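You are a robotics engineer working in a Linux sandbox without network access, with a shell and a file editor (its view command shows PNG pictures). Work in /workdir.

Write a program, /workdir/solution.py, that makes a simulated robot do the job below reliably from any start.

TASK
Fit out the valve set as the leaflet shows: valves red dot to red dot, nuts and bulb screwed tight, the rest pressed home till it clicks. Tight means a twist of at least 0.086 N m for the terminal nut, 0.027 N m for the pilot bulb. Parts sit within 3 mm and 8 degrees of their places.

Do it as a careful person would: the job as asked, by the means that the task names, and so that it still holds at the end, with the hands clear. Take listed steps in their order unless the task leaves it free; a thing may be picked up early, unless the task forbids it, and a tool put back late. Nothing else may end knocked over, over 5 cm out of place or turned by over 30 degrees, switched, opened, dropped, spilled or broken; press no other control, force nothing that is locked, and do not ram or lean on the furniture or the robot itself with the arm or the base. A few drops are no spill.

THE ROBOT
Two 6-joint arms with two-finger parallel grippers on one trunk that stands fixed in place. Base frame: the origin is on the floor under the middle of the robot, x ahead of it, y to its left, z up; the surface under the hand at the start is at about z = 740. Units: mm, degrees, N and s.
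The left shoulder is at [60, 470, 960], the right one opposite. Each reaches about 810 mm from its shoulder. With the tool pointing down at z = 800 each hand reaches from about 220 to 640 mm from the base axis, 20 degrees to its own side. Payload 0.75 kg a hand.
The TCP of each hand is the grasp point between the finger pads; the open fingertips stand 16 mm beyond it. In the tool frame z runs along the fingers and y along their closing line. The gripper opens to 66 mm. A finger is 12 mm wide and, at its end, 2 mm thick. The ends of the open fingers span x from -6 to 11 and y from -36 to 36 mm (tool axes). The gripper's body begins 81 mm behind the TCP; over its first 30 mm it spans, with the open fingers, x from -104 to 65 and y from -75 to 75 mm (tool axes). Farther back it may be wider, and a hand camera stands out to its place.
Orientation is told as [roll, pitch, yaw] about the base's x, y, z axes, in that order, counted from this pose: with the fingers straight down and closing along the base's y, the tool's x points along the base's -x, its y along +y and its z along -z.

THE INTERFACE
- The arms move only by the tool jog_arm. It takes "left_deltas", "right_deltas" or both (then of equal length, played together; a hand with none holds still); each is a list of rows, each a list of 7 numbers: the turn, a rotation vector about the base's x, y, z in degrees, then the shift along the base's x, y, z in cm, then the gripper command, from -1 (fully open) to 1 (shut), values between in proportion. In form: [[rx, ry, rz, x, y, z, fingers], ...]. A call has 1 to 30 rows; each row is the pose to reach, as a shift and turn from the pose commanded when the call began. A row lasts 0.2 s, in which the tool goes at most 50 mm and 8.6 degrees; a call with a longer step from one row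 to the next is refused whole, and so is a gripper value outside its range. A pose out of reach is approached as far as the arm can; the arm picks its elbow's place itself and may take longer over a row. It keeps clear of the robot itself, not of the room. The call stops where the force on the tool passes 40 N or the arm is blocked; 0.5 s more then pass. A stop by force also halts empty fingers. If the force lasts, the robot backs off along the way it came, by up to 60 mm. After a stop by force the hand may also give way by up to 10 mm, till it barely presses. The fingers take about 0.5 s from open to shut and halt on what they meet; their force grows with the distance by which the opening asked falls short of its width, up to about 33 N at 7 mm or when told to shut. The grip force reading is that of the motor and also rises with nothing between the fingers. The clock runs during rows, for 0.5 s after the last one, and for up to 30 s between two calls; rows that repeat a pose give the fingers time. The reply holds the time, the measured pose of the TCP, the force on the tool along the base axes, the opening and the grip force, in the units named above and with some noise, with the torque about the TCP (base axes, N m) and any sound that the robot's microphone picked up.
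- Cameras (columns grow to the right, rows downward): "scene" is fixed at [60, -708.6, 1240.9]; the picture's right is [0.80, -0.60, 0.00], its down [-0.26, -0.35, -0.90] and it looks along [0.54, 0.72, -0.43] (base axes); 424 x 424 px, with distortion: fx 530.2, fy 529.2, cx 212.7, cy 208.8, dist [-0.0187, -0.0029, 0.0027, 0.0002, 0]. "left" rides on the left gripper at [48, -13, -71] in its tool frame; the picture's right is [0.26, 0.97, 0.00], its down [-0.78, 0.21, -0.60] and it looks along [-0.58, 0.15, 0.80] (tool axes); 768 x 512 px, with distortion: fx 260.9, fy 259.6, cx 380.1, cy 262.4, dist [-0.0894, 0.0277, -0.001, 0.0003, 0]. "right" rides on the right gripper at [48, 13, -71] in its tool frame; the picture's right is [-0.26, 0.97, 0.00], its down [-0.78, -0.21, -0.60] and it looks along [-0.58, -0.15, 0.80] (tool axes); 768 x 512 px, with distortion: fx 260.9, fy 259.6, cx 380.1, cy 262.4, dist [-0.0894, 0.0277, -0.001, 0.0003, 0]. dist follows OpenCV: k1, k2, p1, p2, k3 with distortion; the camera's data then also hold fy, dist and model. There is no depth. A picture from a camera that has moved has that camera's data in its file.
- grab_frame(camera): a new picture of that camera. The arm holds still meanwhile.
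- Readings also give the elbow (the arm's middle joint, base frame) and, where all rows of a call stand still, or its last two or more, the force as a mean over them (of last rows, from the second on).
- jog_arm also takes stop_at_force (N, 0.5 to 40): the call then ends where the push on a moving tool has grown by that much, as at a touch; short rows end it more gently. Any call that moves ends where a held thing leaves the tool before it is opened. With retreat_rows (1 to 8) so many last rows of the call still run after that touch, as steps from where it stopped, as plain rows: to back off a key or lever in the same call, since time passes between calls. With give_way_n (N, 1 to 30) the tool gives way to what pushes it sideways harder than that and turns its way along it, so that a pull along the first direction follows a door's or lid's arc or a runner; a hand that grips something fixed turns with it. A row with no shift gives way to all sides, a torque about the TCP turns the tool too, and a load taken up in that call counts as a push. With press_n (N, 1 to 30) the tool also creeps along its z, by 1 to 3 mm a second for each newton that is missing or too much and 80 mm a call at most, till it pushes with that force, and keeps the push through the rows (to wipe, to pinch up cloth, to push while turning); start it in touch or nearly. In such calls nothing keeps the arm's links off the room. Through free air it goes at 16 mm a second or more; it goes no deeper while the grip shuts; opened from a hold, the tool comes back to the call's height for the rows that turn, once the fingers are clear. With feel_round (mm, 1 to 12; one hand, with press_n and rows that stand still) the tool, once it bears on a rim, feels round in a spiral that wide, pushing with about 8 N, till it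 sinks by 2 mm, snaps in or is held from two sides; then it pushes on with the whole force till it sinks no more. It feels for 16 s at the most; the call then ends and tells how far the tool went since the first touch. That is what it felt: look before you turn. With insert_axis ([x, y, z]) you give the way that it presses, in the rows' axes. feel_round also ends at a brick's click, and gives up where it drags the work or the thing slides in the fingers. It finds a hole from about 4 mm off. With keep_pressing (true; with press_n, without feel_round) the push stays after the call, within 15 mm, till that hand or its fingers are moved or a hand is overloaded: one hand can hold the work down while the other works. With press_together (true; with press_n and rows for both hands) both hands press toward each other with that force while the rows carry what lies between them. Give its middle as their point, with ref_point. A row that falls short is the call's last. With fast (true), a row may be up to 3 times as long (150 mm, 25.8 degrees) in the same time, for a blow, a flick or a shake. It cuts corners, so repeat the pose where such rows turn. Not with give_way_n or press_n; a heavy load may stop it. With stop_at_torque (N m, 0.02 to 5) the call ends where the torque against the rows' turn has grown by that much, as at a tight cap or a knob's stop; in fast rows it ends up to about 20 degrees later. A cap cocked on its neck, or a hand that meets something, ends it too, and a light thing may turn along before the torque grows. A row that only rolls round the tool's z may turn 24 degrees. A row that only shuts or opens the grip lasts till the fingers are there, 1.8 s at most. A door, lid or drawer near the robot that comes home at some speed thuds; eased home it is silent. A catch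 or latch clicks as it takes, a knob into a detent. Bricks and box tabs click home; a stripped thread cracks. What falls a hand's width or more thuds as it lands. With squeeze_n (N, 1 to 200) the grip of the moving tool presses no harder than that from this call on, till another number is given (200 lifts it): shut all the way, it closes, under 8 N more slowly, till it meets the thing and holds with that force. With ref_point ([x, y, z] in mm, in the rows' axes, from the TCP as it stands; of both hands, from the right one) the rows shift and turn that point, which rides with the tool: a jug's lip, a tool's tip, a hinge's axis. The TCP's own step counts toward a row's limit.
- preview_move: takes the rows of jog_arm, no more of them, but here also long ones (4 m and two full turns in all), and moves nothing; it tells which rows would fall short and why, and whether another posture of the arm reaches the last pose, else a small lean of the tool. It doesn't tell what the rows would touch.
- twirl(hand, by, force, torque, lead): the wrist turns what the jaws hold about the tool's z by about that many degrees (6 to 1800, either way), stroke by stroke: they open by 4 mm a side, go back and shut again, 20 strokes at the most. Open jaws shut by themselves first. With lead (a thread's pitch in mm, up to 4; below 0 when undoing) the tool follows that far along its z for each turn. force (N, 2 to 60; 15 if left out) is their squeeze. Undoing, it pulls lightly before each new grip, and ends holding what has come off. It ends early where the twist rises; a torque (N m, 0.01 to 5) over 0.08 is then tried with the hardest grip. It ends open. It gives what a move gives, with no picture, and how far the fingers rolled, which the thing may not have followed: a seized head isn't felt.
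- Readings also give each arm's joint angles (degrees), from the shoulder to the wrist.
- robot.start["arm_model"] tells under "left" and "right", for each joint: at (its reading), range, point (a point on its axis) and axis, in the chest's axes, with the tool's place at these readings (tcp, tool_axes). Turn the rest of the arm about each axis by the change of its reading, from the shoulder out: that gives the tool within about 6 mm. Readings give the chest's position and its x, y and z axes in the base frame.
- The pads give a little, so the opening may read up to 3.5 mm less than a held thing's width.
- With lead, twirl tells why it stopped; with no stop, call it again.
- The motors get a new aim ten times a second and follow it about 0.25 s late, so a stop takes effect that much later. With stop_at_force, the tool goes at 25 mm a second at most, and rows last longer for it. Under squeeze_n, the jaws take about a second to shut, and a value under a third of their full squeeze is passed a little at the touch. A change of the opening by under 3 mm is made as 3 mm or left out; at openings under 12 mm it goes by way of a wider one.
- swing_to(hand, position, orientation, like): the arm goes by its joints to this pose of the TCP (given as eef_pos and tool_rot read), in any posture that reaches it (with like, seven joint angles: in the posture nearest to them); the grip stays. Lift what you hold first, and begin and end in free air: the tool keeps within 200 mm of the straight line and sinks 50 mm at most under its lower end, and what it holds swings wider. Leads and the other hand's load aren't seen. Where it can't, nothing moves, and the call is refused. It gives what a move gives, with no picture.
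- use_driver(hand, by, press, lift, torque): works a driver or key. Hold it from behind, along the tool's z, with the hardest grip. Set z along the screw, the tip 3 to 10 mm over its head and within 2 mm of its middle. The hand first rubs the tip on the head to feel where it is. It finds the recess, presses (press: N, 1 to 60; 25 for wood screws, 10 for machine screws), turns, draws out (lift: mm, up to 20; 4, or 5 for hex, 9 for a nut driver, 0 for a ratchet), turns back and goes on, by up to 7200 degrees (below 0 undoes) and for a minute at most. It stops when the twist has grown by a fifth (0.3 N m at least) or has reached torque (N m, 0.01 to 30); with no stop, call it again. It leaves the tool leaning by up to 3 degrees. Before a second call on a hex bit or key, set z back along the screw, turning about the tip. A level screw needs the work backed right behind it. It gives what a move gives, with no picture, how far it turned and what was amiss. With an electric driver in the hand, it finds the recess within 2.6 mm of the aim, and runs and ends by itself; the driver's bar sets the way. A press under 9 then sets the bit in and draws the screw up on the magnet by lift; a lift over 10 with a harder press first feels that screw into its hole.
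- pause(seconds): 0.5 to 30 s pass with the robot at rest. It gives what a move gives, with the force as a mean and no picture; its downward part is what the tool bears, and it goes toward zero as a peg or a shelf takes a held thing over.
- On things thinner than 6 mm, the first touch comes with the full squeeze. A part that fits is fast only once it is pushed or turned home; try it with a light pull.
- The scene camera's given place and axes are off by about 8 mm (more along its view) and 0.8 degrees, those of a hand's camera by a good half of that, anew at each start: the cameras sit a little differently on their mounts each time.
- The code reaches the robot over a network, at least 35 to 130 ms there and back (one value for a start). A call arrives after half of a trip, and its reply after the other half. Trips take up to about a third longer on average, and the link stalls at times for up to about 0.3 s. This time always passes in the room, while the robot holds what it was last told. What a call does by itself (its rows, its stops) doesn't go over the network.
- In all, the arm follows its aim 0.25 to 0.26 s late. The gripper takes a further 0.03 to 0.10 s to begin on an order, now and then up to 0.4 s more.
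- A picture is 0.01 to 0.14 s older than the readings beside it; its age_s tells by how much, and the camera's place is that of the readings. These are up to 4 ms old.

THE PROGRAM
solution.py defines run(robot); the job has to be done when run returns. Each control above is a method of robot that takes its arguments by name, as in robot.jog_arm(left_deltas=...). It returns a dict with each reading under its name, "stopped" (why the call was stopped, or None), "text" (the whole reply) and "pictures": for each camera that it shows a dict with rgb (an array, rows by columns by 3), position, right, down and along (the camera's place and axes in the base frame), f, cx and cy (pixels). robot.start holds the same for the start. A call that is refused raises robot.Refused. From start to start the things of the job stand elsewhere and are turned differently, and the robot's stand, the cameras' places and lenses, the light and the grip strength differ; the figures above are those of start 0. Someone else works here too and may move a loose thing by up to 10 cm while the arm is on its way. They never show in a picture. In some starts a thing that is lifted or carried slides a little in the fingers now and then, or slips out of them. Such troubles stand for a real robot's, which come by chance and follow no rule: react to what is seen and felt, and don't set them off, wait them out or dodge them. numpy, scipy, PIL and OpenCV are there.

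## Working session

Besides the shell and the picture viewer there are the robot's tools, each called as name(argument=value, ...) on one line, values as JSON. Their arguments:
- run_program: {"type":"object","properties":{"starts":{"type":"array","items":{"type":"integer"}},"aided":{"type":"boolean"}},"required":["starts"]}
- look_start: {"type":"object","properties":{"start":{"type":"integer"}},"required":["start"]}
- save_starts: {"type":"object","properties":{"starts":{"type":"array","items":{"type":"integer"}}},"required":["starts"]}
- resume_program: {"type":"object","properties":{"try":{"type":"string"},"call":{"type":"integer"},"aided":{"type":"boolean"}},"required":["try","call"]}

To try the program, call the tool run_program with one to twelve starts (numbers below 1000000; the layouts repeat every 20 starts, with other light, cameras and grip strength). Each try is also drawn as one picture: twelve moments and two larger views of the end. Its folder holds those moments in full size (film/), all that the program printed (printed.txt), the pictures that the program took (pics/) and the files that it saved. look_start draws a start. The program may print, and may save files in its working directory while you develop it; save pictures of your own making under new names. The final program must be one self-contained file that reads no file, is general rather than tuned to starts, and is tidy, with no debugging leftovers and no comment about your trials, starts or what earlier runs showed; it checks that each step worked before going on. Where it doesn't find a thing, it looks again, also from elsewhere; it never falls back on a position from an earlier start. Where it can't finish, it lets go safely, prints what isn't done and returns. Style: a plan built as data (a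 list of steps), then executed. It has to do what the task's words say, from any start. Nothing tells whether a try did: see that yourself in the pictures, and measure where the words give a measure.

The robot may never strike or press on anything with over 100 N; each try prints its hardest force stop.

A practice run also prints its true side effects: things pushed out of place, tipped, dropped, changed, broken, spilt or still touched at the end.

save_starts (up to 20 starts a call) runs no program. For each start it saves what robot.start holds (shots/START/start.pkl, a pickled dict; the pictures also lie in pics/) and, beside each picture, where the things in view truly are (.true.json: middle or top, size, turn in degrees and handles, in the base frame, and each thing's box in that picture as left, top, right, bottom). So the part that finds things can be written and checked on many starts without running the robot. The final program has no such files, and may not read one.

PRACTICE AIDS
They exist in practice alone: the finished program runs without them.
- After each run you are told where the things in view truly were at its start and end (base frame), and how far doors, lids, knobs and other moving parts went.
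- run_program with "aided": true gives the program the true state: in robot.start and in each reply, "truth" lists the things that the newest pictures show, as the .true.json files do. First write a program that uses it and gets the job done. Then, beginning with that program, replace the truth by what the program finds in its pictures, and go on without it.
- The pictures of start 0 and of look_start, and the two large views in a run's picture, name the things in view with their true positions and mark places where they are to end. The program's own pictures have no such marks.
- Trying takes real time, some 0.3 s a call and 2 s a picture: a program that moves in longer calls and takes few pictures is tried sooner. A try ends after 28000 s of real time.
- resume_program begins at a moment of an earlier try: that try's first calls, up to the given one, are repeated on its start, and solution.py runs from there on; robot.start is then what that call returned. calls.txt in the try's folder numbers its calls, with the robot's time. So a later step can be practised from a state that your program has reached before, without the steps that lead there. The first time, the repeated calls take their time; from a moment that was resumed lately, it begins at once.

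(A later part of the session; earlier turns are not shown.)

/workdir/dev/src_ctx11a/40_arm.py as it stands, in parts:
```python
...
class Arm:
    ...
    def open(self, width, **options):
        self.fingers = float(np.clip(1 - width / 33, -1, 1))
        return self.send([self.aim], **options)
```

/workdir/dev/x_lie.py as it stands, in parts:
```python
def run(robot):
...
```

run_program(starts=[707,722,704,705,709,710])

```text
start 707: the program ran to its end; ended at 196 s after 137 calls; force stops 0; side effects: none; picture: runs/039_start707/film.png
truly, at the start (base frame, mm): valve set case middle [562.0, 6.0, 777.0], turned -89.0 degrees; copper strap middle [523.0, -273.0, 760.0], turned -75.0 degrees; silvered valve middle [541.0, 248.0, 791.0], turned -66.0 degrees; silvered valve middle [658.0, 301.0, 791.0], turned -66.0 degrees; silvered valve middle [483.0, 222.0, 791.0], turned -66.0 degrees; blue valve middle [599.0, 275.0, 791.0], turned -66.0 degrees; red coil middle [615.0, 345.0, 787.0], turned -66.0 degrees; green coil middle [478.0, 284.0, 787.0], turned -66.0 degrees; yellow coil middle [546.0, 314.0, 787.0], turned -66.0 degrees; plug-in condenser middle [586.0, -316.0, 773.0], turned -75.0 degrees; resistor cartridge middle [571.0, -260.0, 754.0], turned -75.0 degrees; tuning wheel middle [632.0, -239.0, 758.0], turned -75.0 degrees; tuning wheel middle [647.0, -297.0, 758.0], turned -75.0 degrees; small knob middle [483.0, -279.0, 756.0], turned -75.0 degrees; small knob middle [499.0, -337.0, 756.0], turned -75.0 degrees; terminal nut middle [444.0, -290.0, 753.0], turned -75.0 degrees
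truly, at the end (base frame, mm): valve set case middle [562.0, 6.0, 777.0], turned -89.0 degrees; copper strap middle [522.0, -273.0, 760.0], turned -75.0 degrees; silvered valve middle [541.0, 248.0, 791.0], turned -66.0 degrees; silvered valve middle [658.0, 301.0, 791.0], turned -66.0 degrees; silvered valve middle [483.0, 222.0, 791.0], turned -66.0 degrees; blue valve middle [599.0, 275.0, 791.0], turned -66.0 degrees; red coil middle [615.0, 345.0, 787.0], turned -66.0 degrees; green coil middle [478.0, 284.0, 787.0], turned -66.0 degrees; yellow coil middle [546.0, 314.0, 787.0], turned -66.0 degrees; plug-in condenser middle [586.0, -316.0, 773.0], turned -75.0 degrees; resistor cartridge middle [565.0, -20.0, 802.0], turned -89.0 degrees; tuning wheel middle [631.0, -240.0, 758.0], turned -75.0 degrees; tuning wheel middle [647.0, -297.0, 758.0], turned -75.0 degrees; small knob middle [483.0, -280.0, 756.0], turned -75.0 degrees; small knob middle [498.0, -338.0, 756.0], turned -75.0 degrees; terminal nut middle [443.0, -291.0, 753.0], turned -75.0 degrees
dropped at [ 549. -176.  790.] over 740.0
pilot bulb: dropped on purpose
   at call 61
pilot bulb: the pilot bulb is out of reach
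   at call 70
pilot bulb: the pilot bulb is out of reach
   at call 78
pilot bulb: the pilot bulb is out of reach
   at call 86
pilot bulb: the pilot bulb is out of reach
   at call 94
pilot bulb: the pilot bulb is out of reach
   at call 102
pilot bulb: the pilot bulb is out of reach
   at call 110
pilot bulb: the pilot bulb is out of reach
   at call 118
pilot bulb: the pilot bulb is out of reach
   at call 126
pilot bulb: the pilot bulb is out of reach
   at call 134
FAILED pilot bulb the pilot bulb is out of reach
cpu 69 calls 137

start 722: the program ran to its end; ended at 258 s after 160 calls; force stops 0; side effects: none; picture: runs/039_start722/film.png
truly, at the start (base frame, mm): valve set case middle [502.0, -97.0, 777.0], turned -95.0 degrees; copper strap middle [537.0, -328.0, 760.0], turned -86.0 degrees; silvered valve middle [467.0, 165.0, 791.0], turned -106.0 degrees; silvered valve middle [590.0, 129.0, 791.0], turned -106.0 degrees; silvered valve middle [406.0, 183.0, 791.0], turned -106.0 degrees; blue valve middle [529.0, 147.0, 791.0], turned -106.0 degrees; red coil middle [586.0, 190.0, 787.0], turned -106.0 degrees; green coil middle [442.0, 232.0, 787.0], turned -106.0 degrees; yellow coil middle [514.0, 211.0, 787.0], turned -106.0 degrees; plug-in condenser middle [591.0, -381.0, 773.0], turned -86.0 degrees; resistor cartridge middle [586.0, -324.0, 754.0], turned -86.0 degrees; tuning wheel middle [650.0, -315.0, 758.0], turned -86.0 degrees; tuning wheel middle [655.0, -375.0, 758.0], turned -86.0 degrees; small knob middle [497.0, -327.0, 756.0], turned -86.0 degrees; small knob middle [501.0, -386.0, 756.0], turned -86.0 degrees; terminal nut middle [456.0, -330.0, 753.0], turned -86.0 degrees
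truly, at the end (base frame, mm): valve set case middle [502.0, -97.0, 777.0], turned -95.0 degrees; copper strap middle [533.0, -329.0, 760.0], turned -86.0 degrees; silvered valve middle [467.0, 165.0, 791.0], turned -106.0 degrees; silvered valve middle [590.0, 129.0, 791.0], turned -106.0 degrees; silvered valve middle [406.0, 183.0, 791.0], turned -106.0 degrees; blue valve middle [529.0, 147.0, 791.0], turned -106.0 degrees; red coil middle [586.0, 190.0, 787.0], turned -106.0 degrees; green coil middle [442.0, 232.0, 787.0], turned -106.0 degrees; yellow coil middle [514.0, 211.0, 787.0], turned -106.0 degrees; plug-in condenser middle [587.0, -383.0, 773.0], turned -86.0 degrees; resistor cartridge middle [502.0, -122.0, 803.0], turned -95.0 degrees; tuning wheel middle [646.0, -316.0, 758.0], turned -86.0 degrees; tuning wheel middle [651.0, -376.0, 758.0], turned -86.0 degrees; small knob middle [493.0, -328.0, 756.0], turned -86.0 degrees; small knob middle [498.0, -387.0, 756.0], turned -86.0 degrees; terminal nut middle [452.0, -331.0, 753.0], turned -86.0 degrees
dropped at [ 491. -408.  790.] over 748.0
pilot bulb: dropped on purpose
   at call 57
bulb home True
cpu 34 calls 160

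start 704: the program ran to its end; ended at 482 s after 361 calls; force stops 0; side effects: none; picture: runs/039_start704/film.png
truly, at the start (base frame, mm): valve set case middle [483.0, -4.0, 777.0], turned -97.0 degrees; copper strap middle [559.0, -269.0, 760.0], turned -78.0 degrees; silvered valve middle [527.0, 233.0, 791.0], turned -74.0 degrees; silvered valve middle [650.0, 269.0, 791.0], turned -74.0 degrees; silvered valve middle [466.0, 215.0, 791.0], turned -74.0 degrees; blue valve middle [589.0, 251.0, 791.0], turned -74.0 degrees; red coil middle [614.0, 319.0, 787.0], turned -74.0 degrees; green coil middle [470.0, 277.0, 787.0], turned -74.0 degrees; yellow coil middle [542.0, 298.0, 787.0], turned -74.0 degrees; plug-in condenser middle [620.0, -315.0, 773.0], turned -78.0 degrees; resistor cartridge middle [608.0, -258.0, 754.0], turned -78.0 degrees; tuning wheel middle [670.0, -241.0, 758.0], turned -78.0 degrees; tuning wheel middle [682.0, -300.0, 758.0], turned -78.0 degrees; small knob middle [519.0, -273.0, 756.0], turned -78.0 degrees; small knob middle [532.0, -332.0, 756.0], turned -78.0 degrees; terminal nut middle [479.0, -281.0, 753.0], turned -78.0 degrees
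truly, at the end (base frame, mm): valve set case middle [482.0, -5.0, 777.0], turned -97.0 degrees; copper strap middle [559.0, -269.0, 760.0], turned -78.0 degrees; silvered valve middle [527.0, 233.0, 791.0], turned -74.0 degrees; silvered valve middle [650.0, 269.0, 791.0], turned -74.0 degrees; silvered valve middle [466.0, 215.0, 791.0], turned -74.0 degrees; blue valve middle [589.0, 251.0, 791.0], turned -74.0 degrees; red coil middle [614.0, 319.0, 787.0], turned -74.0 degrees; green coil middle [470.0, 277.0, 787.0], turned -74.0 degrees; yellow coil middle [542.0, 298.0, 787.0], turned -74.0 degrees; plug-in condenser middle [620.0, -315.0, 773.0], turned -78.0 degrees; resistor cartridge middle [481.0, -30.0, 802.0], turned -97.0 degrees; tuning wheel middle [670.0, -241.0, 758.0], turned -78.0 degrees; tuning wheel middle [682.0, -300.0, 758.0], turned -78.0 degrees; small knob middle [519.0, -273.0, 756.0], turned -78.0 degrees; small knob middle [531.0, -332.0, 756.0], turned -78.0 degrees; terminal nut middle [479.0, -282.0, 753.0], turned -78.0 degrees
dropped at [ 473. -190.  790.] over 740.0
pilot bulb: dropped on purpose
   at call 74
pilot bulb: the pilot bulb is out of reach
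   at call 122
pilot bulb: the pilot bulb is out of reach
   at call 133
pilot bulb: the pilot bulb has left the fingers
   at call 149
pilot bulb: the pilot bulb has left the fingers
   at call 167
pilot bulb: the fingers did not close on the pilot bulb
   at call 184
pilot bulb: the pilot bulb has left the fingers
   at call 240
pilot bulb: the pilot bulb is out of reach
   at call 300
pilot bulb: the pilot bulb is out of reach
   at call 347
pilot bulb: the pilot bulb is out of reach
   at call 358
FAILED pilot bulb the pilot bulb is out of reach
cpu 168 calls 361

start 705: the program ran to its end; ended at 572 s after 343 calls; force stops 1, the hardest at 46 N; side effects: none; picture: runs/039_start705/film.png
truly, at the start (base frame, mm): valve set case middle [501.0, 2.0, 777.0], turned -90.0 degrees; copper strap middle [574.0, -264.0, 760.0], turned -92.0 degrees; silvered valve middle [464.0, 279.0, 791.0], turned -111.0 degrees; silvered valve middle [584.0, 234.0, 791.0], turned -111.0 degrees; silvered valve middle [404.0, 302.0, 791.0], turned -111.0 degrees; blue valve middle [524.0, 257.0, 791.0], turned -111.0 degrees; red coil middle [585.0, 296.0, 787.0], turned -111.0 degrees; green coil middle [445.0, 349.0, 787.0], turned -111.0 degrees; yellow coil middle [515.0, 322.0, 787.0], turned -111.0 degrees; plug-in condenser middle [622.0, -324.0, 773.0], turned -92.0 degrees; resistor cartridge middle [623.0, -266.0, 754.0], turned -92.0 degrees; tuning wheel middle [688.0, -264.0, 758.0], turned -92.0 degrees; tuning wheel middle [686.0, -324.0, 758.0], turned -92.0 degrees; small knob middle [534.0, -259.0, 756.0], turned -92.0 degrees; small knob middle [532.0, -319.0, 756.0], turned -92.0 degrees; terminal nut middle [493.0, -258.0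, 753.0], turned -92.0 degrees
truly, at the end (base frame, mm): valve set case middle [496.0, 0.0, 777.0], turned -92.0 degrees; copper strap middle [573.0, -265.0, 760.0], turned -92.0 degrees; silvered valve middle [464.0, 279.0, 791.0], turned -111.0 degrees; silvered valve middle [584.0, 234.0, 791.0], turned -111.0 degrees; silvered valve middle [404.0, 302.0, 791.0], turned -111.0 degrees; blue valve middle [524.0, 257.0, 791.0], turned -111.0 degrees; red coil middle [585.0, 296.0, 787.0], turned -111.0 degrees; green coil middle [445.0, 349.0, 787.0], turned -111.0 degrees; yellow coil middle [515.0, 322.0, 787.0], turned -111.0 degrees; plug-in condenser middle [621.0, -324.0, 773.0], turned -92.0 degrees; resistor cartridge middle [497.0, -26.0, 802.0], turned -92.0 degrees; tuning wheel middle [687.0, -264.0, 758.0], turned -92.0 degrees; tuning wheel middle [685.0, -324.0, 758.0], turned -92.0 degrees; small knob middle [533.0, -259.0, 756.0], turned -92.0 degrees; small knob middle [531.0, -319.0, 756.0], turned -92.0 degrees; terminal nut middle [492.0, -258.0, 753.0], turned -92.0 degrees
dropped at [ 547. -179.  790.] over 740.0
pilot bulb: dropped on purpose
   at call 61
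pilot bulb: the fingers did not close on the pilot bulb
   at call 118
pilot bulb: the right arm was stopped in row 13 (right hand): the force on the tool passed its limit at 46 N (the readings are from after the stop); the commanded pose is now the measured one
   at call 166
pilot bulb: the fingers did not close on the pilot bulb
   at call 253
pilot bulb: the pilot bulb has left the fingers
   at call 274
bulb home True
cpu 81 calls 341

start 709: the program ran to its end; ended at 405 s after 265 calls; force stops 0; side effects: none; picture: runs/039_start709/film.png
truly, at the start (base frame, mm): valve set case middle [498.0, -2.0, 777.0], turned -87.0 degrees; copper strap middle [526.0, -263.0, 760.0], turned -114.0 degrees; silvered valve middle [492.0, 274.0, 791.0], turned -99.0 degrees; silvered valve middle [618.0, 253.0, 791.0], turned -99.0 degrees; silvered valve middle [428.0, 284.0, 791.0], turned -99.0 degrees; blue valve middle [555.0, 263.0, 791.0], turned -99.0 degrees; red coil middle [606.0, 314.0, 787.0], turned -99.0 degrees; green coil middle [458.0, 338.0, 787.0], turned -99.0 degrees; yellow coil middle [532.0, 326.0, 787.0], turned -99.0 degrees; plug-in condenser middle [548.0, -337.0, 773.0], turned -114.0 degrees; resistor cartridge middle [571.0, -283.0, 754.0], turned -114.0 degrees; tuning wheel middle [632.0, -306.0, 758.0], turned -114.0 degrees; tuning wheel middle [607.0, -361.0, 758.0], turned -114.0 degrees; small knob middle [491.0, -243.0, 756.0], turned -114.0 degrees; small knob middle [467.0, -298.0, 756.0], turned -114.0 degrees; terminal nut middle [454.0, -226.0, 753.0], turned -114.0 degrees
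truly, at the end (base frame, mm): valve set case middle [498.0, -2.0, 777.0], turned -87.0 degrees; copper strap middle [524.0, -264.0, 760.0], turned -114.0 degrees; silvered valve middle [492.0, 274.0, 791.0], turned -99.0 degrees; silvered valve middle [618.0, 253.0, 791.0], turned -99.0 degrees; silvered valve middle [428.0, 284.0, 791.0], turned -99.0 degrees; blue valve middle [555.0, 263.0, 791.0], turned -99.0 degrees; red coil middle [606.0, 314.0, 787.0], turned -99.0 degrees; green coil middle [458.0, 338.0, 787.0], turned -99.0 degrees; yellow coil middle [532.0, 326.0, 787.0], turned -99.0 degrees; plug-in condenser middle [545.0, -338.0, 773.0], turned -114.0 degrees; resistor cartridge middle [501.0, -26.0, 802.0], turned -87.0 degrees; tuning wheel middle [629.0, -308.0, 758.0], turned -114.0 degrees; tuning wheel middle [604.0, -363.0, 758.0], turned -114.0 degrees; small knob middle [487.0, -242.0, 756.0], turned -116.0 degrees; small knob middle [462.0, -299.0, 756.0], turned -114.0 degrees; terminal nut middle [452.0, -227.0, 753.0], turned -114.0 degrees
dropped at [ 506. -269.  790.] over 748.0
pilot bulb: dropped on purpose
   at call 72
pilot bulb: the fingers did not close on the pilot bulb
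   at call 197
pilot bulb: the pilot bulb is out of reach
   at call 206
pilot bulb: the pilot bulb is out of reach
   at call 214
pilot bulb: the pilot bulb is out of reach
   at call 222
pilot bulb: the pilot bulb is out of reach
   at call 230
pilot bulb: the pilot bulb is out of reach
   at call 238
pilot bulb: the pilot bulb is out of reach
   at call 246
pilot bulb: the pilot bulb is out of reach
   at call 254
pilot bulb: the pilot bulb is out of reach
   at call 262
FAILED pilot bulb the pilot bulb is out of reach
cpu 96 calls 265

start 710: the program ran to its end; ended at 1173 s after 639 calls; force stops 0; side effects: none; picture: runs/039_start710/film.png
truly, at the start (base frame, mm): valve set case middle [533.0, -1.0, 777.0], turned -79.0 degrees; copper strap middle [479.0, -254.0, 760.0], turned -110.0 degrees; silvered valve middle [458.0, 261.0, 791.0], turned -90.0 degrees; silvered valve middle [586.0, 260.0, 791.0], turned -90.0 degrees; silvered valve middle [394.0, 261.0, 791.0], turned -90.0 degrees; blue valve middle [522.0, 261.0, 791.0], turned -90.0 degrees; red coil middle [565.0, 318.0, 787.0], turned -90.0 degrees; green coil middle [415.0, 319.0, 787.0], turned -90.0 degrees; yellow coil middle [490.0, 319.0, 787.0], turned -90.0 degrees; plug-in condenser middle [507.0, -326.0, 773.0], turned -110.0 degrees; resistor cartridge middle [526.0, -271.0, 754.0], turned -110.0 degrees; tuning wheel middle [588.0, -289.0, 758.0], turned -110.0 degrees; tuning wheel middle [568.0, -345.0, 758.0], turned -110.0 degrees; small knob middle [443.0, -237.0, 756.0], turned -110.0 degrees; small knob middle [423.0, -294.0, 756.0], turned -110.0 degrees; terminal nut middle [404.0, -223.0, 753.0], turned -110.0 degrees
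truly, at the end (base frame, mm): valve set case middle [533.0, -1.0, 777.0], turned -79.0 degrees; copper strap middle [478.0, -255.0, 760.0], turned -110.0 degrees; silvered valve middle [458.0, 261.0, 791.0], turned -90.0 degrees; silvered valve middle [586.0, 260.0, 791.0], turned -90.0 degrees; silvered valve middle [394.0, 261.0, 791.0], turned -90.0 degrees; blue valve middle [522.0, 261.0, 791.0], turned -90.0 degrees; red coil middle [565.0, 318.0, 787.0], turned -90.0 degrees; green coil middle [415.0, 319.0, 787.0], turned -90.0 degrees; yellow coil middle [490.0, 319.0, 787.0], turned -90.0 degrees; plug-in condenser middle [506.0, -326.0, 773.0], turned -110.0 degrees; resistor cartridge middle [540.0, -26.0, 802.0], turned -79.0 degrees; tuning wheel middle [587.0, -289.0, 758.0], turned -110.0 degrees; tuning wheel middle [566.0, -346.0, 758.0], turned -110.0 degrees; small knob middle [442.0, -237.0, 756.0], turned -110.0 degrees; small knob middle [421.0, -294.0, 756.0], turned -110.0 degrees; terminal nut middle [403.0, -224.0, 753.0], turned -110.0 degrees
dropped at [ 530. -150.  814.] over 792.3
pilot bulb: dropped on purpose
   at call 57
pilot bulb: the pilot bulb does not stand as it did
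   at call 71
pilot bulb: the pilot bulb does not come tight
   at call 268
pilot bulb: the pilot bulb does not stand as it did
   at call 279
pilot bulb: the pilot bulb does not stand as it did
   at call 290
pilot bulb: the pilot bulb does not come tight
   at call 457
pilot bulb: the right arm was stopped in row 9 (right hand): the held thing left the tool; the commanded pose is now the measured one
   at call 611
pilot bulb: the pilot bulb is out of reach
   at call 620
pilot bulb: the pilot bulb is out of reach
   at call 628
pilot bulb: the pilot bulb is out of reach
   at call 636
FAILED pilot bulb the pilot bulb is out of reach
cpu 105 calls 639
```

```bash
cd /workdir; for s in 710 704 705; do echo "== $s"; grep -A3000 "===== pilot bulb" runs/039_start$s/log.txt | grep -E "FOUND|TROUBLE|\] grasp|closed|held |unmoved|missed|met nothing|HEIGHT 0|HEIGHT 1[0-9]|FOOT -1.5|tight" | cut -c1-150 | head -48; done
```

```text
== 710
  [44] grasp right 2.65 24.00 90
  [51] closed 14.80
  [53] held 0 depth 0.01 change [-0.13  0.08 -0.04  1.73 -3.81 -0.75]
  [57] TROUBLE dropped on purpose
  [66] FOUND pilot bulb 11.61 None [ 493.77 -188.53  740.12] tilt 1.95 moved 54.67
  [66] grasp right 2.40 24.00 90
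  [71] TROUBLE the pilot bulb does not stand as it did
  [108] FOUND pilot bulb 10.72 None [ 494.29 -186.29  728.5 ] tilt 10.67 moved 3.17
  [108] grasp right 4.03 24.00 90
  [117] closed 15.90
  [119] held 0 depth 0.47 change [ 0.06  0.08  0.07 -1.79  0.31  0.8 ]
  [122] held 0 depth 2.03 change [-0.3  -0.   -0.01  0.32  0.53 -0.14]
  [124] held 0 depth 1.39 change [ 0.09  0.12  0.02  0.25 -0.24 -0.1 ]
  [130] FOOT -1.50 [ 1.48 -0.47 -2.3 ] probe [0. 0.] drift [-1.34 -0.31  0.  ]
  [130] met nothing
  [132] held 0 depth 1.81 change [-0.07 -0.05 -0.01  0.33 -0.26 -0.16]
  [138] FOOT -1.50 [-1.18  0.64 -3.45] probe [0. 0.] drift [ 0.51 -1.62  0.  ]
  [138] met nothing
  [140] held 1 depth 1.78 change [-0.1   0.08 -0.11  1.06  8.16 -0.47]
  [146] FOOT -1.50 [-0.71  0.37 -2.02] probe [0. 0.] drift [ 1.18 -1.2   0.  ]
  [146] met nothing
  [148] held 0 depth 1.22 change [ 0.09 -0.3  -0.07 -0.47  0.19  0.25]
  [154] FOOT -1.50 [-0.19 -0.06 -1.45] probe [0. 0.] drift [ 1.17 -1.08  0.  ]
  [154] met nothing
  [156] held 0 depth 1.26 change [-0.02 -0.04 -0.01  0.09 -0.09 -0.07]
  [162] FOOT -1.50 [ 0.65  0.79 -1.57] probe [0. 0.] drift [-0.84 -0.3   0.  ]
  [173] HEIGHT 0 -4.35 idle 0.07
  [218] HEIGHT 10 -4.74 idle 0.07
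  [227] HEIGHT 12 -5.39 idle 0.07
  [236] HEIGHT 14 -5.61 idle 0.07
  [245] HEIGHT 16 -4.46 idle 0.07
  [254] HEIGHT 18 -5.79 idle 0.07
  [268] TROUBLE the pilot bulb does not come tight
  [276] FOUND pilot bulb 19.98 case [ 558.55 -122.92  803.05] tilt 2.82 moved 15.60
  [276] grasp right 2.10 28.00 90
  [279] TROUBLE the pilot bulb does not stand as it did
  [287] FOUND pilot bulb 17.72 case [ 557.66 -119.89  803.48] tilt 3.99 moved 15.59
  [287] grasp right 2.11 28.00 90
  [290] TROUBLE the pilot bulb does not stand as it did
  [298] FOUND pilot bulb 30.34 case [ 563.01 -126.07  792.04] tilt 17.69 moved 2.15
  [298] grasp right 2.84 32.00 90
  [305] closed 15.10
  [307] held 0 depth -0.46 change [ 0.28 -0.21  0.03  1.49  3.19 -0.94]
  [311] held 0 depth 1.03 change [ 0.03  0.18  0.16 -0.84  1.31  0.6 ]
  [313] held 0 depth 0.21 change [ 0.14  0.1   0.03  2.28 -1.98 -1.73]
  [319] FOOT -1.50 [ 0.2  -1.09 -1.95] probe [0. 0.] drift [-0.78 -0.14  0.  ]
  [319] met nothing
  [321] held 0 depth 0.28 change [-0.06  0.05 -0.01 -1.22  0.76  0.83]
== 704
  [60] grasp right 0.13 -0.00 90
  [67] closed 14.90
  [69] held 0 depth 1.12 change [-0.29 -0.03 -0.06  0.93 -1.67 -0.  ]
  [74] TROUBLE dropped on purpose
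  [122] FOUND pilot bulb 7.98 board [ 499.45 -242.14  747.13] tilt 87.09 moved 58.15
  [122] TROUBLE the pilot bulb is out of reach
  [133] FOUND pilot bulb 9.69 board [ 499.39 -241.94  747.02] tilt 86.70 moved 0.21
  [133] TROUBLE the pilot bulb is out of reach
  [141] FOUND pilot bulb 10.55 case [ 468.79 -125.9   788.88] tilt 6.42 moved 127.20
  [141] grasp right 0.78 4.00 90
  [148] closed 16.70
149 jog_a r4 t198.5 [461.4, -121.2, 848.8] F [0.9, 0.2, -0.3] T [0.06, -0.01, 0.0] w 0.0 9.4  stopped in row 4 (right hand): the held thing left the t
  [149] TROUBLE the pilot bulb has left the fingers
  [158] FOUND pilot bulb 10.45 case [ 469.08 -126.48  789.24] tilt 8.56 moved 49.74
  [158] grasp right 0.62 4.00 90
  [166] closed 17.10
167 jog_a r4 t221.6 [461.4, -121.9, 847.3] F [-0.5, 0.0, -3.0] T [0.01, -0.05, -0.06] w 5.6 0.2  stopped in row 4 (right hand): the held thing left th
  [167] TROUBLE the pilot bulb has left the fingers
  [176] FOUND pilot bulb 10.54 case [ 469.02 -126.71  789.22] tilt 7.88 moved 49.23
  [176] grasp right 0.74 4.00 90
  [184] closed 0.00
  [184] TROUBLE the fingers did not close on the pilot bulb
  [232] FOUND pilot bulb 7.55 case [ 469.08 -126.93  789.49] tilt 6.92 moved 1.99
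  [232] grasp right 0.65 4.00 90
  [239] closed 16.70
240 jog_a r4 t320.0 [462.0, -122.5, 846.9] F [-1.6, -1.7, -0.4] T [0.08, -0.01, -0.01] w 0.0 3.4  stopped in row 4 (right hand): the held thing left t
  [240] TROUBLE the pilot bulb has left the fingers
  [300] FOUND pilot bulb 7.88 board [ 499.5  -242.01  747.43] tilt 88.13 moved 121.63
  [300] TROUBLE the pilot bulb is out of reach
  [347] FOUND pilot bulb 10.00 board [ 498.13 -240.09  747.01] tilt 86.04 moved 2.13
  [347] TROUBLE the pilot bulb is out of reach
  [358] FOUND pilot bulb 9.92 board [ 498.36 -239.92  747.16] tilt 87.17 moved 0.16
  [358] TROUBLE the pilot bulb is out of reach
== 705
  [45] grasp right 0.30 4.00 90
  [54] closed 14.80
  [56] held 0 depth 0.60 change [-0.04 -0.11 -0.02  0.33 -3.11 -0.02]
  [61] TROUBLE dropped on purpose
  [70] FOUND pilot bulb 11.11 None [ 473.47 -211.86  740.13] tilt 1.93 moved 80.98
  [70] grasp right 0.28 4.00 90
  [77] closed 17.10
  [79] held 0 depth 0.56 change [-0.47 -0.2  -0.25 -0.42  0.38 -0.01]
  [82] held 2 depth 0.90 change [ -2.91   0.21  -2.84  -3.67 -29.87   0.32]
  [84] unmoved
  [84] held 0 depth -1.30 change [ 3.73 -0.1  -3.7   3.34 27.7  -0.35]
  [90] FOOT -1.50 [-0.96 -0.08 -1.02] probe [0. 0.] drift [ 0.43 -0.14  0.  ]
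  [90] met nothing
  [92] held 0 depth -0.78 change [-0.22  0.09 -0.03 -0.6  -1.02  0.06]
  [98] FOOT -1.50 [ 0.28 -0.31 -1.25] probe [0. 0.] drift [0.25 0.25 0.  ]
  [98] met nothing
  [100] held 2 depth 2.20 change [ -3.31  -0.56  -0.55   0.25 -21.6   -0.13]
  [106] FOOT -1.50 [1.87 0.82 0.64] probe [0. 0.] drift [-0.32  1.54  0.  ]
  [117] HEIGHT 0 -11.54 idle 0.01
  [118] TROUBLE the fingers did not close on the pilot bulb
  [127] FOUND pilot bulb 12.60 case [ 450.96 -130.33  799.47] tilt 89.24 moved 56.05
  [127] grasp right 22.56 -64.00 90
  [135] closed 14.80
  [137] held 0 depth -1.47 change [ 1.49 -0.3   0.65  0.19 -0.96  0.64]
  [142] held 0 depth -1.18 change [ 0.04  0.04  0.05 -0.07  0.81 -0.18]
  [144] held 0 depth -2.20 change [ 0.14  0.01 -0.14  0.27  4.16  0.5 ]
  [148] missed [ 0.49 -0.09  7.81]
  [153] missed [-0.15 -0.44  7.96]
  [166] TROUBLE the right arm was stopped in row 13 (right hand): the force on the tool passed its limit at 46 N (the readings are from after the stop
  [218] FOUND pilot bulb 9.37 None [ 505.53 -161.81  747.4 ] tilt 88.04 moved 65.36
  [218] grasp right 11.17 -40.00 90
  [226] closed 15.10
  [228] held 1 depth 0.48 change [ 1.34 -0.32  0.98 -0.05 -4.06  0.09]
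  [232] held 0 depth 1.66 change [ 0.01 -0.02  0.09 -0.29 -1.88 -0.27]
  [234] held 0 depth 2.20 change [-0.52 -0.17  0.85 -0.64 -3.15 -0.64]
  [240] FOOT -1.50 [1.07 0.33 2.7 ] probe [0. 0.] drift [ 1.54 -0.5   0.  ]
242 jog_a r7 t373.5 [473.1, -142.5, 810.6] F [1.3, 0.8, 1.0] T [0.03, 0.02, 0.04] w 0.9 0.1  stopped in row 4 (right hand): the held thing left the to
  [252] HEIGHT 0 2.17 idle -0.05
  [253] TROUBLE the fingers did not close on the pilot bulb
  [263] FOUND pilot bulb 12.40 case [ 529.06 -128.63  814.75] tilt 88.50 moved 30.34
  [263] grasp right 2.79 28.00 90
  [271] closed 14.80
  [273] held 1 depth 1.54 change [ -3.22  -0.32   1.74   1.24 -12.83  -0.68]
274 jog_a r4 t430.9 [490.1, -140.8, 856.9] F [-0.3, -1.5, 0.0] T [0.06, 0.01, 0.1] w 0.0 25.1  stopped in row 4 (right hand): the held thing left the 
  [274] TROUBLE the pilot bulb has left the fingers
  [283] FOUND pilot bulb 34.43 case [ 497.92 -127.61  799.1 ] tilt 3.38 moved 62.79
  [295] HEIGHT 0 2.97 idle 0.01
  [336] tight 8 [0.   0.15 0.16 0.13]
```

```bash
cd /workdir; for s in 707 709 722; do grep -E "FOUND|\] grasp" runs/039_start$s/log.txt | sed -n 3,6p | cut -c1-130; done; python - <<'E'
import cv2,numpy as np,glob,os
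def pic(run,call):
    calls=[l.split() for l in open('/workdir/runs/%s/calls.txt'%run) if l[0].isdigit()]
    k=sum(1 for c in calls if c[-1]=='grab_frame' and int(c[0])<=call)
    f=sorted((g for g in glob.glob('/workdir/runs/%s/pics/*.png'%run) if not os.path.basename(g).startswith('000')),key=lambda g:int(os.path.basename(g).split('_')[0]))[k-1]
    im=cv2.imread(f)[::-1,::-1][80:440,150:630].copy(); cv2.putText(im,'%s %d'%(run[-3:],call),(3,14),0,.5,(0,255,255)); return im
ims=[pic('039_start707',70),pic('039_start709',206),pic('039_start704',133),pic('039_start704',141),pic('039_start710',66),pic('039_start705',70)]
cv2.imwrite('v.png',np.vstack([np.hstack(ims[:3]),np.hstack(ims[3:])]))
E
```

```text
  [70] FOUND pilot bulb 12.51 None [ 507.8  -200.94  747.84] tilt 87.58 moved 17.39
  [78] FOUND pilot bulb 12.37 None [ 507.55 -201.03  747.95] tilt 88.05 moved 0.29
  [86] FOUND pilot bulb 12.63 None [ 508.77 -200.94  748.5 ] tilt 89.36 moved 1.35
  [94] FOUND pilot bulb 12.19 None [ 507.7  -201.16  748.06] tilt 88.56 moved 1.18
  [96] FOUND pilot bulb 9.64 board [ 478.8  -286.35  748.09] tilt 1.72 moved 31.14
  [96] grasp right 0.29 4.00 90
  [206] FOUND pilot bulb 12.21 case [ 515.63 -140.29  801.57] tilt 88.38 moved 21.86
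  [214] FOUND pilot bulb 12.09 case [ 514.93 -140.23  802.43] tilt 88.92 moved 1.12
  [84] FOUND pilot bulb 19.96 board [ 494.11 -408.57  748.09] tilt 1.76 moved 8.23
  [84] grasp right 0.22 -0.00 90
```

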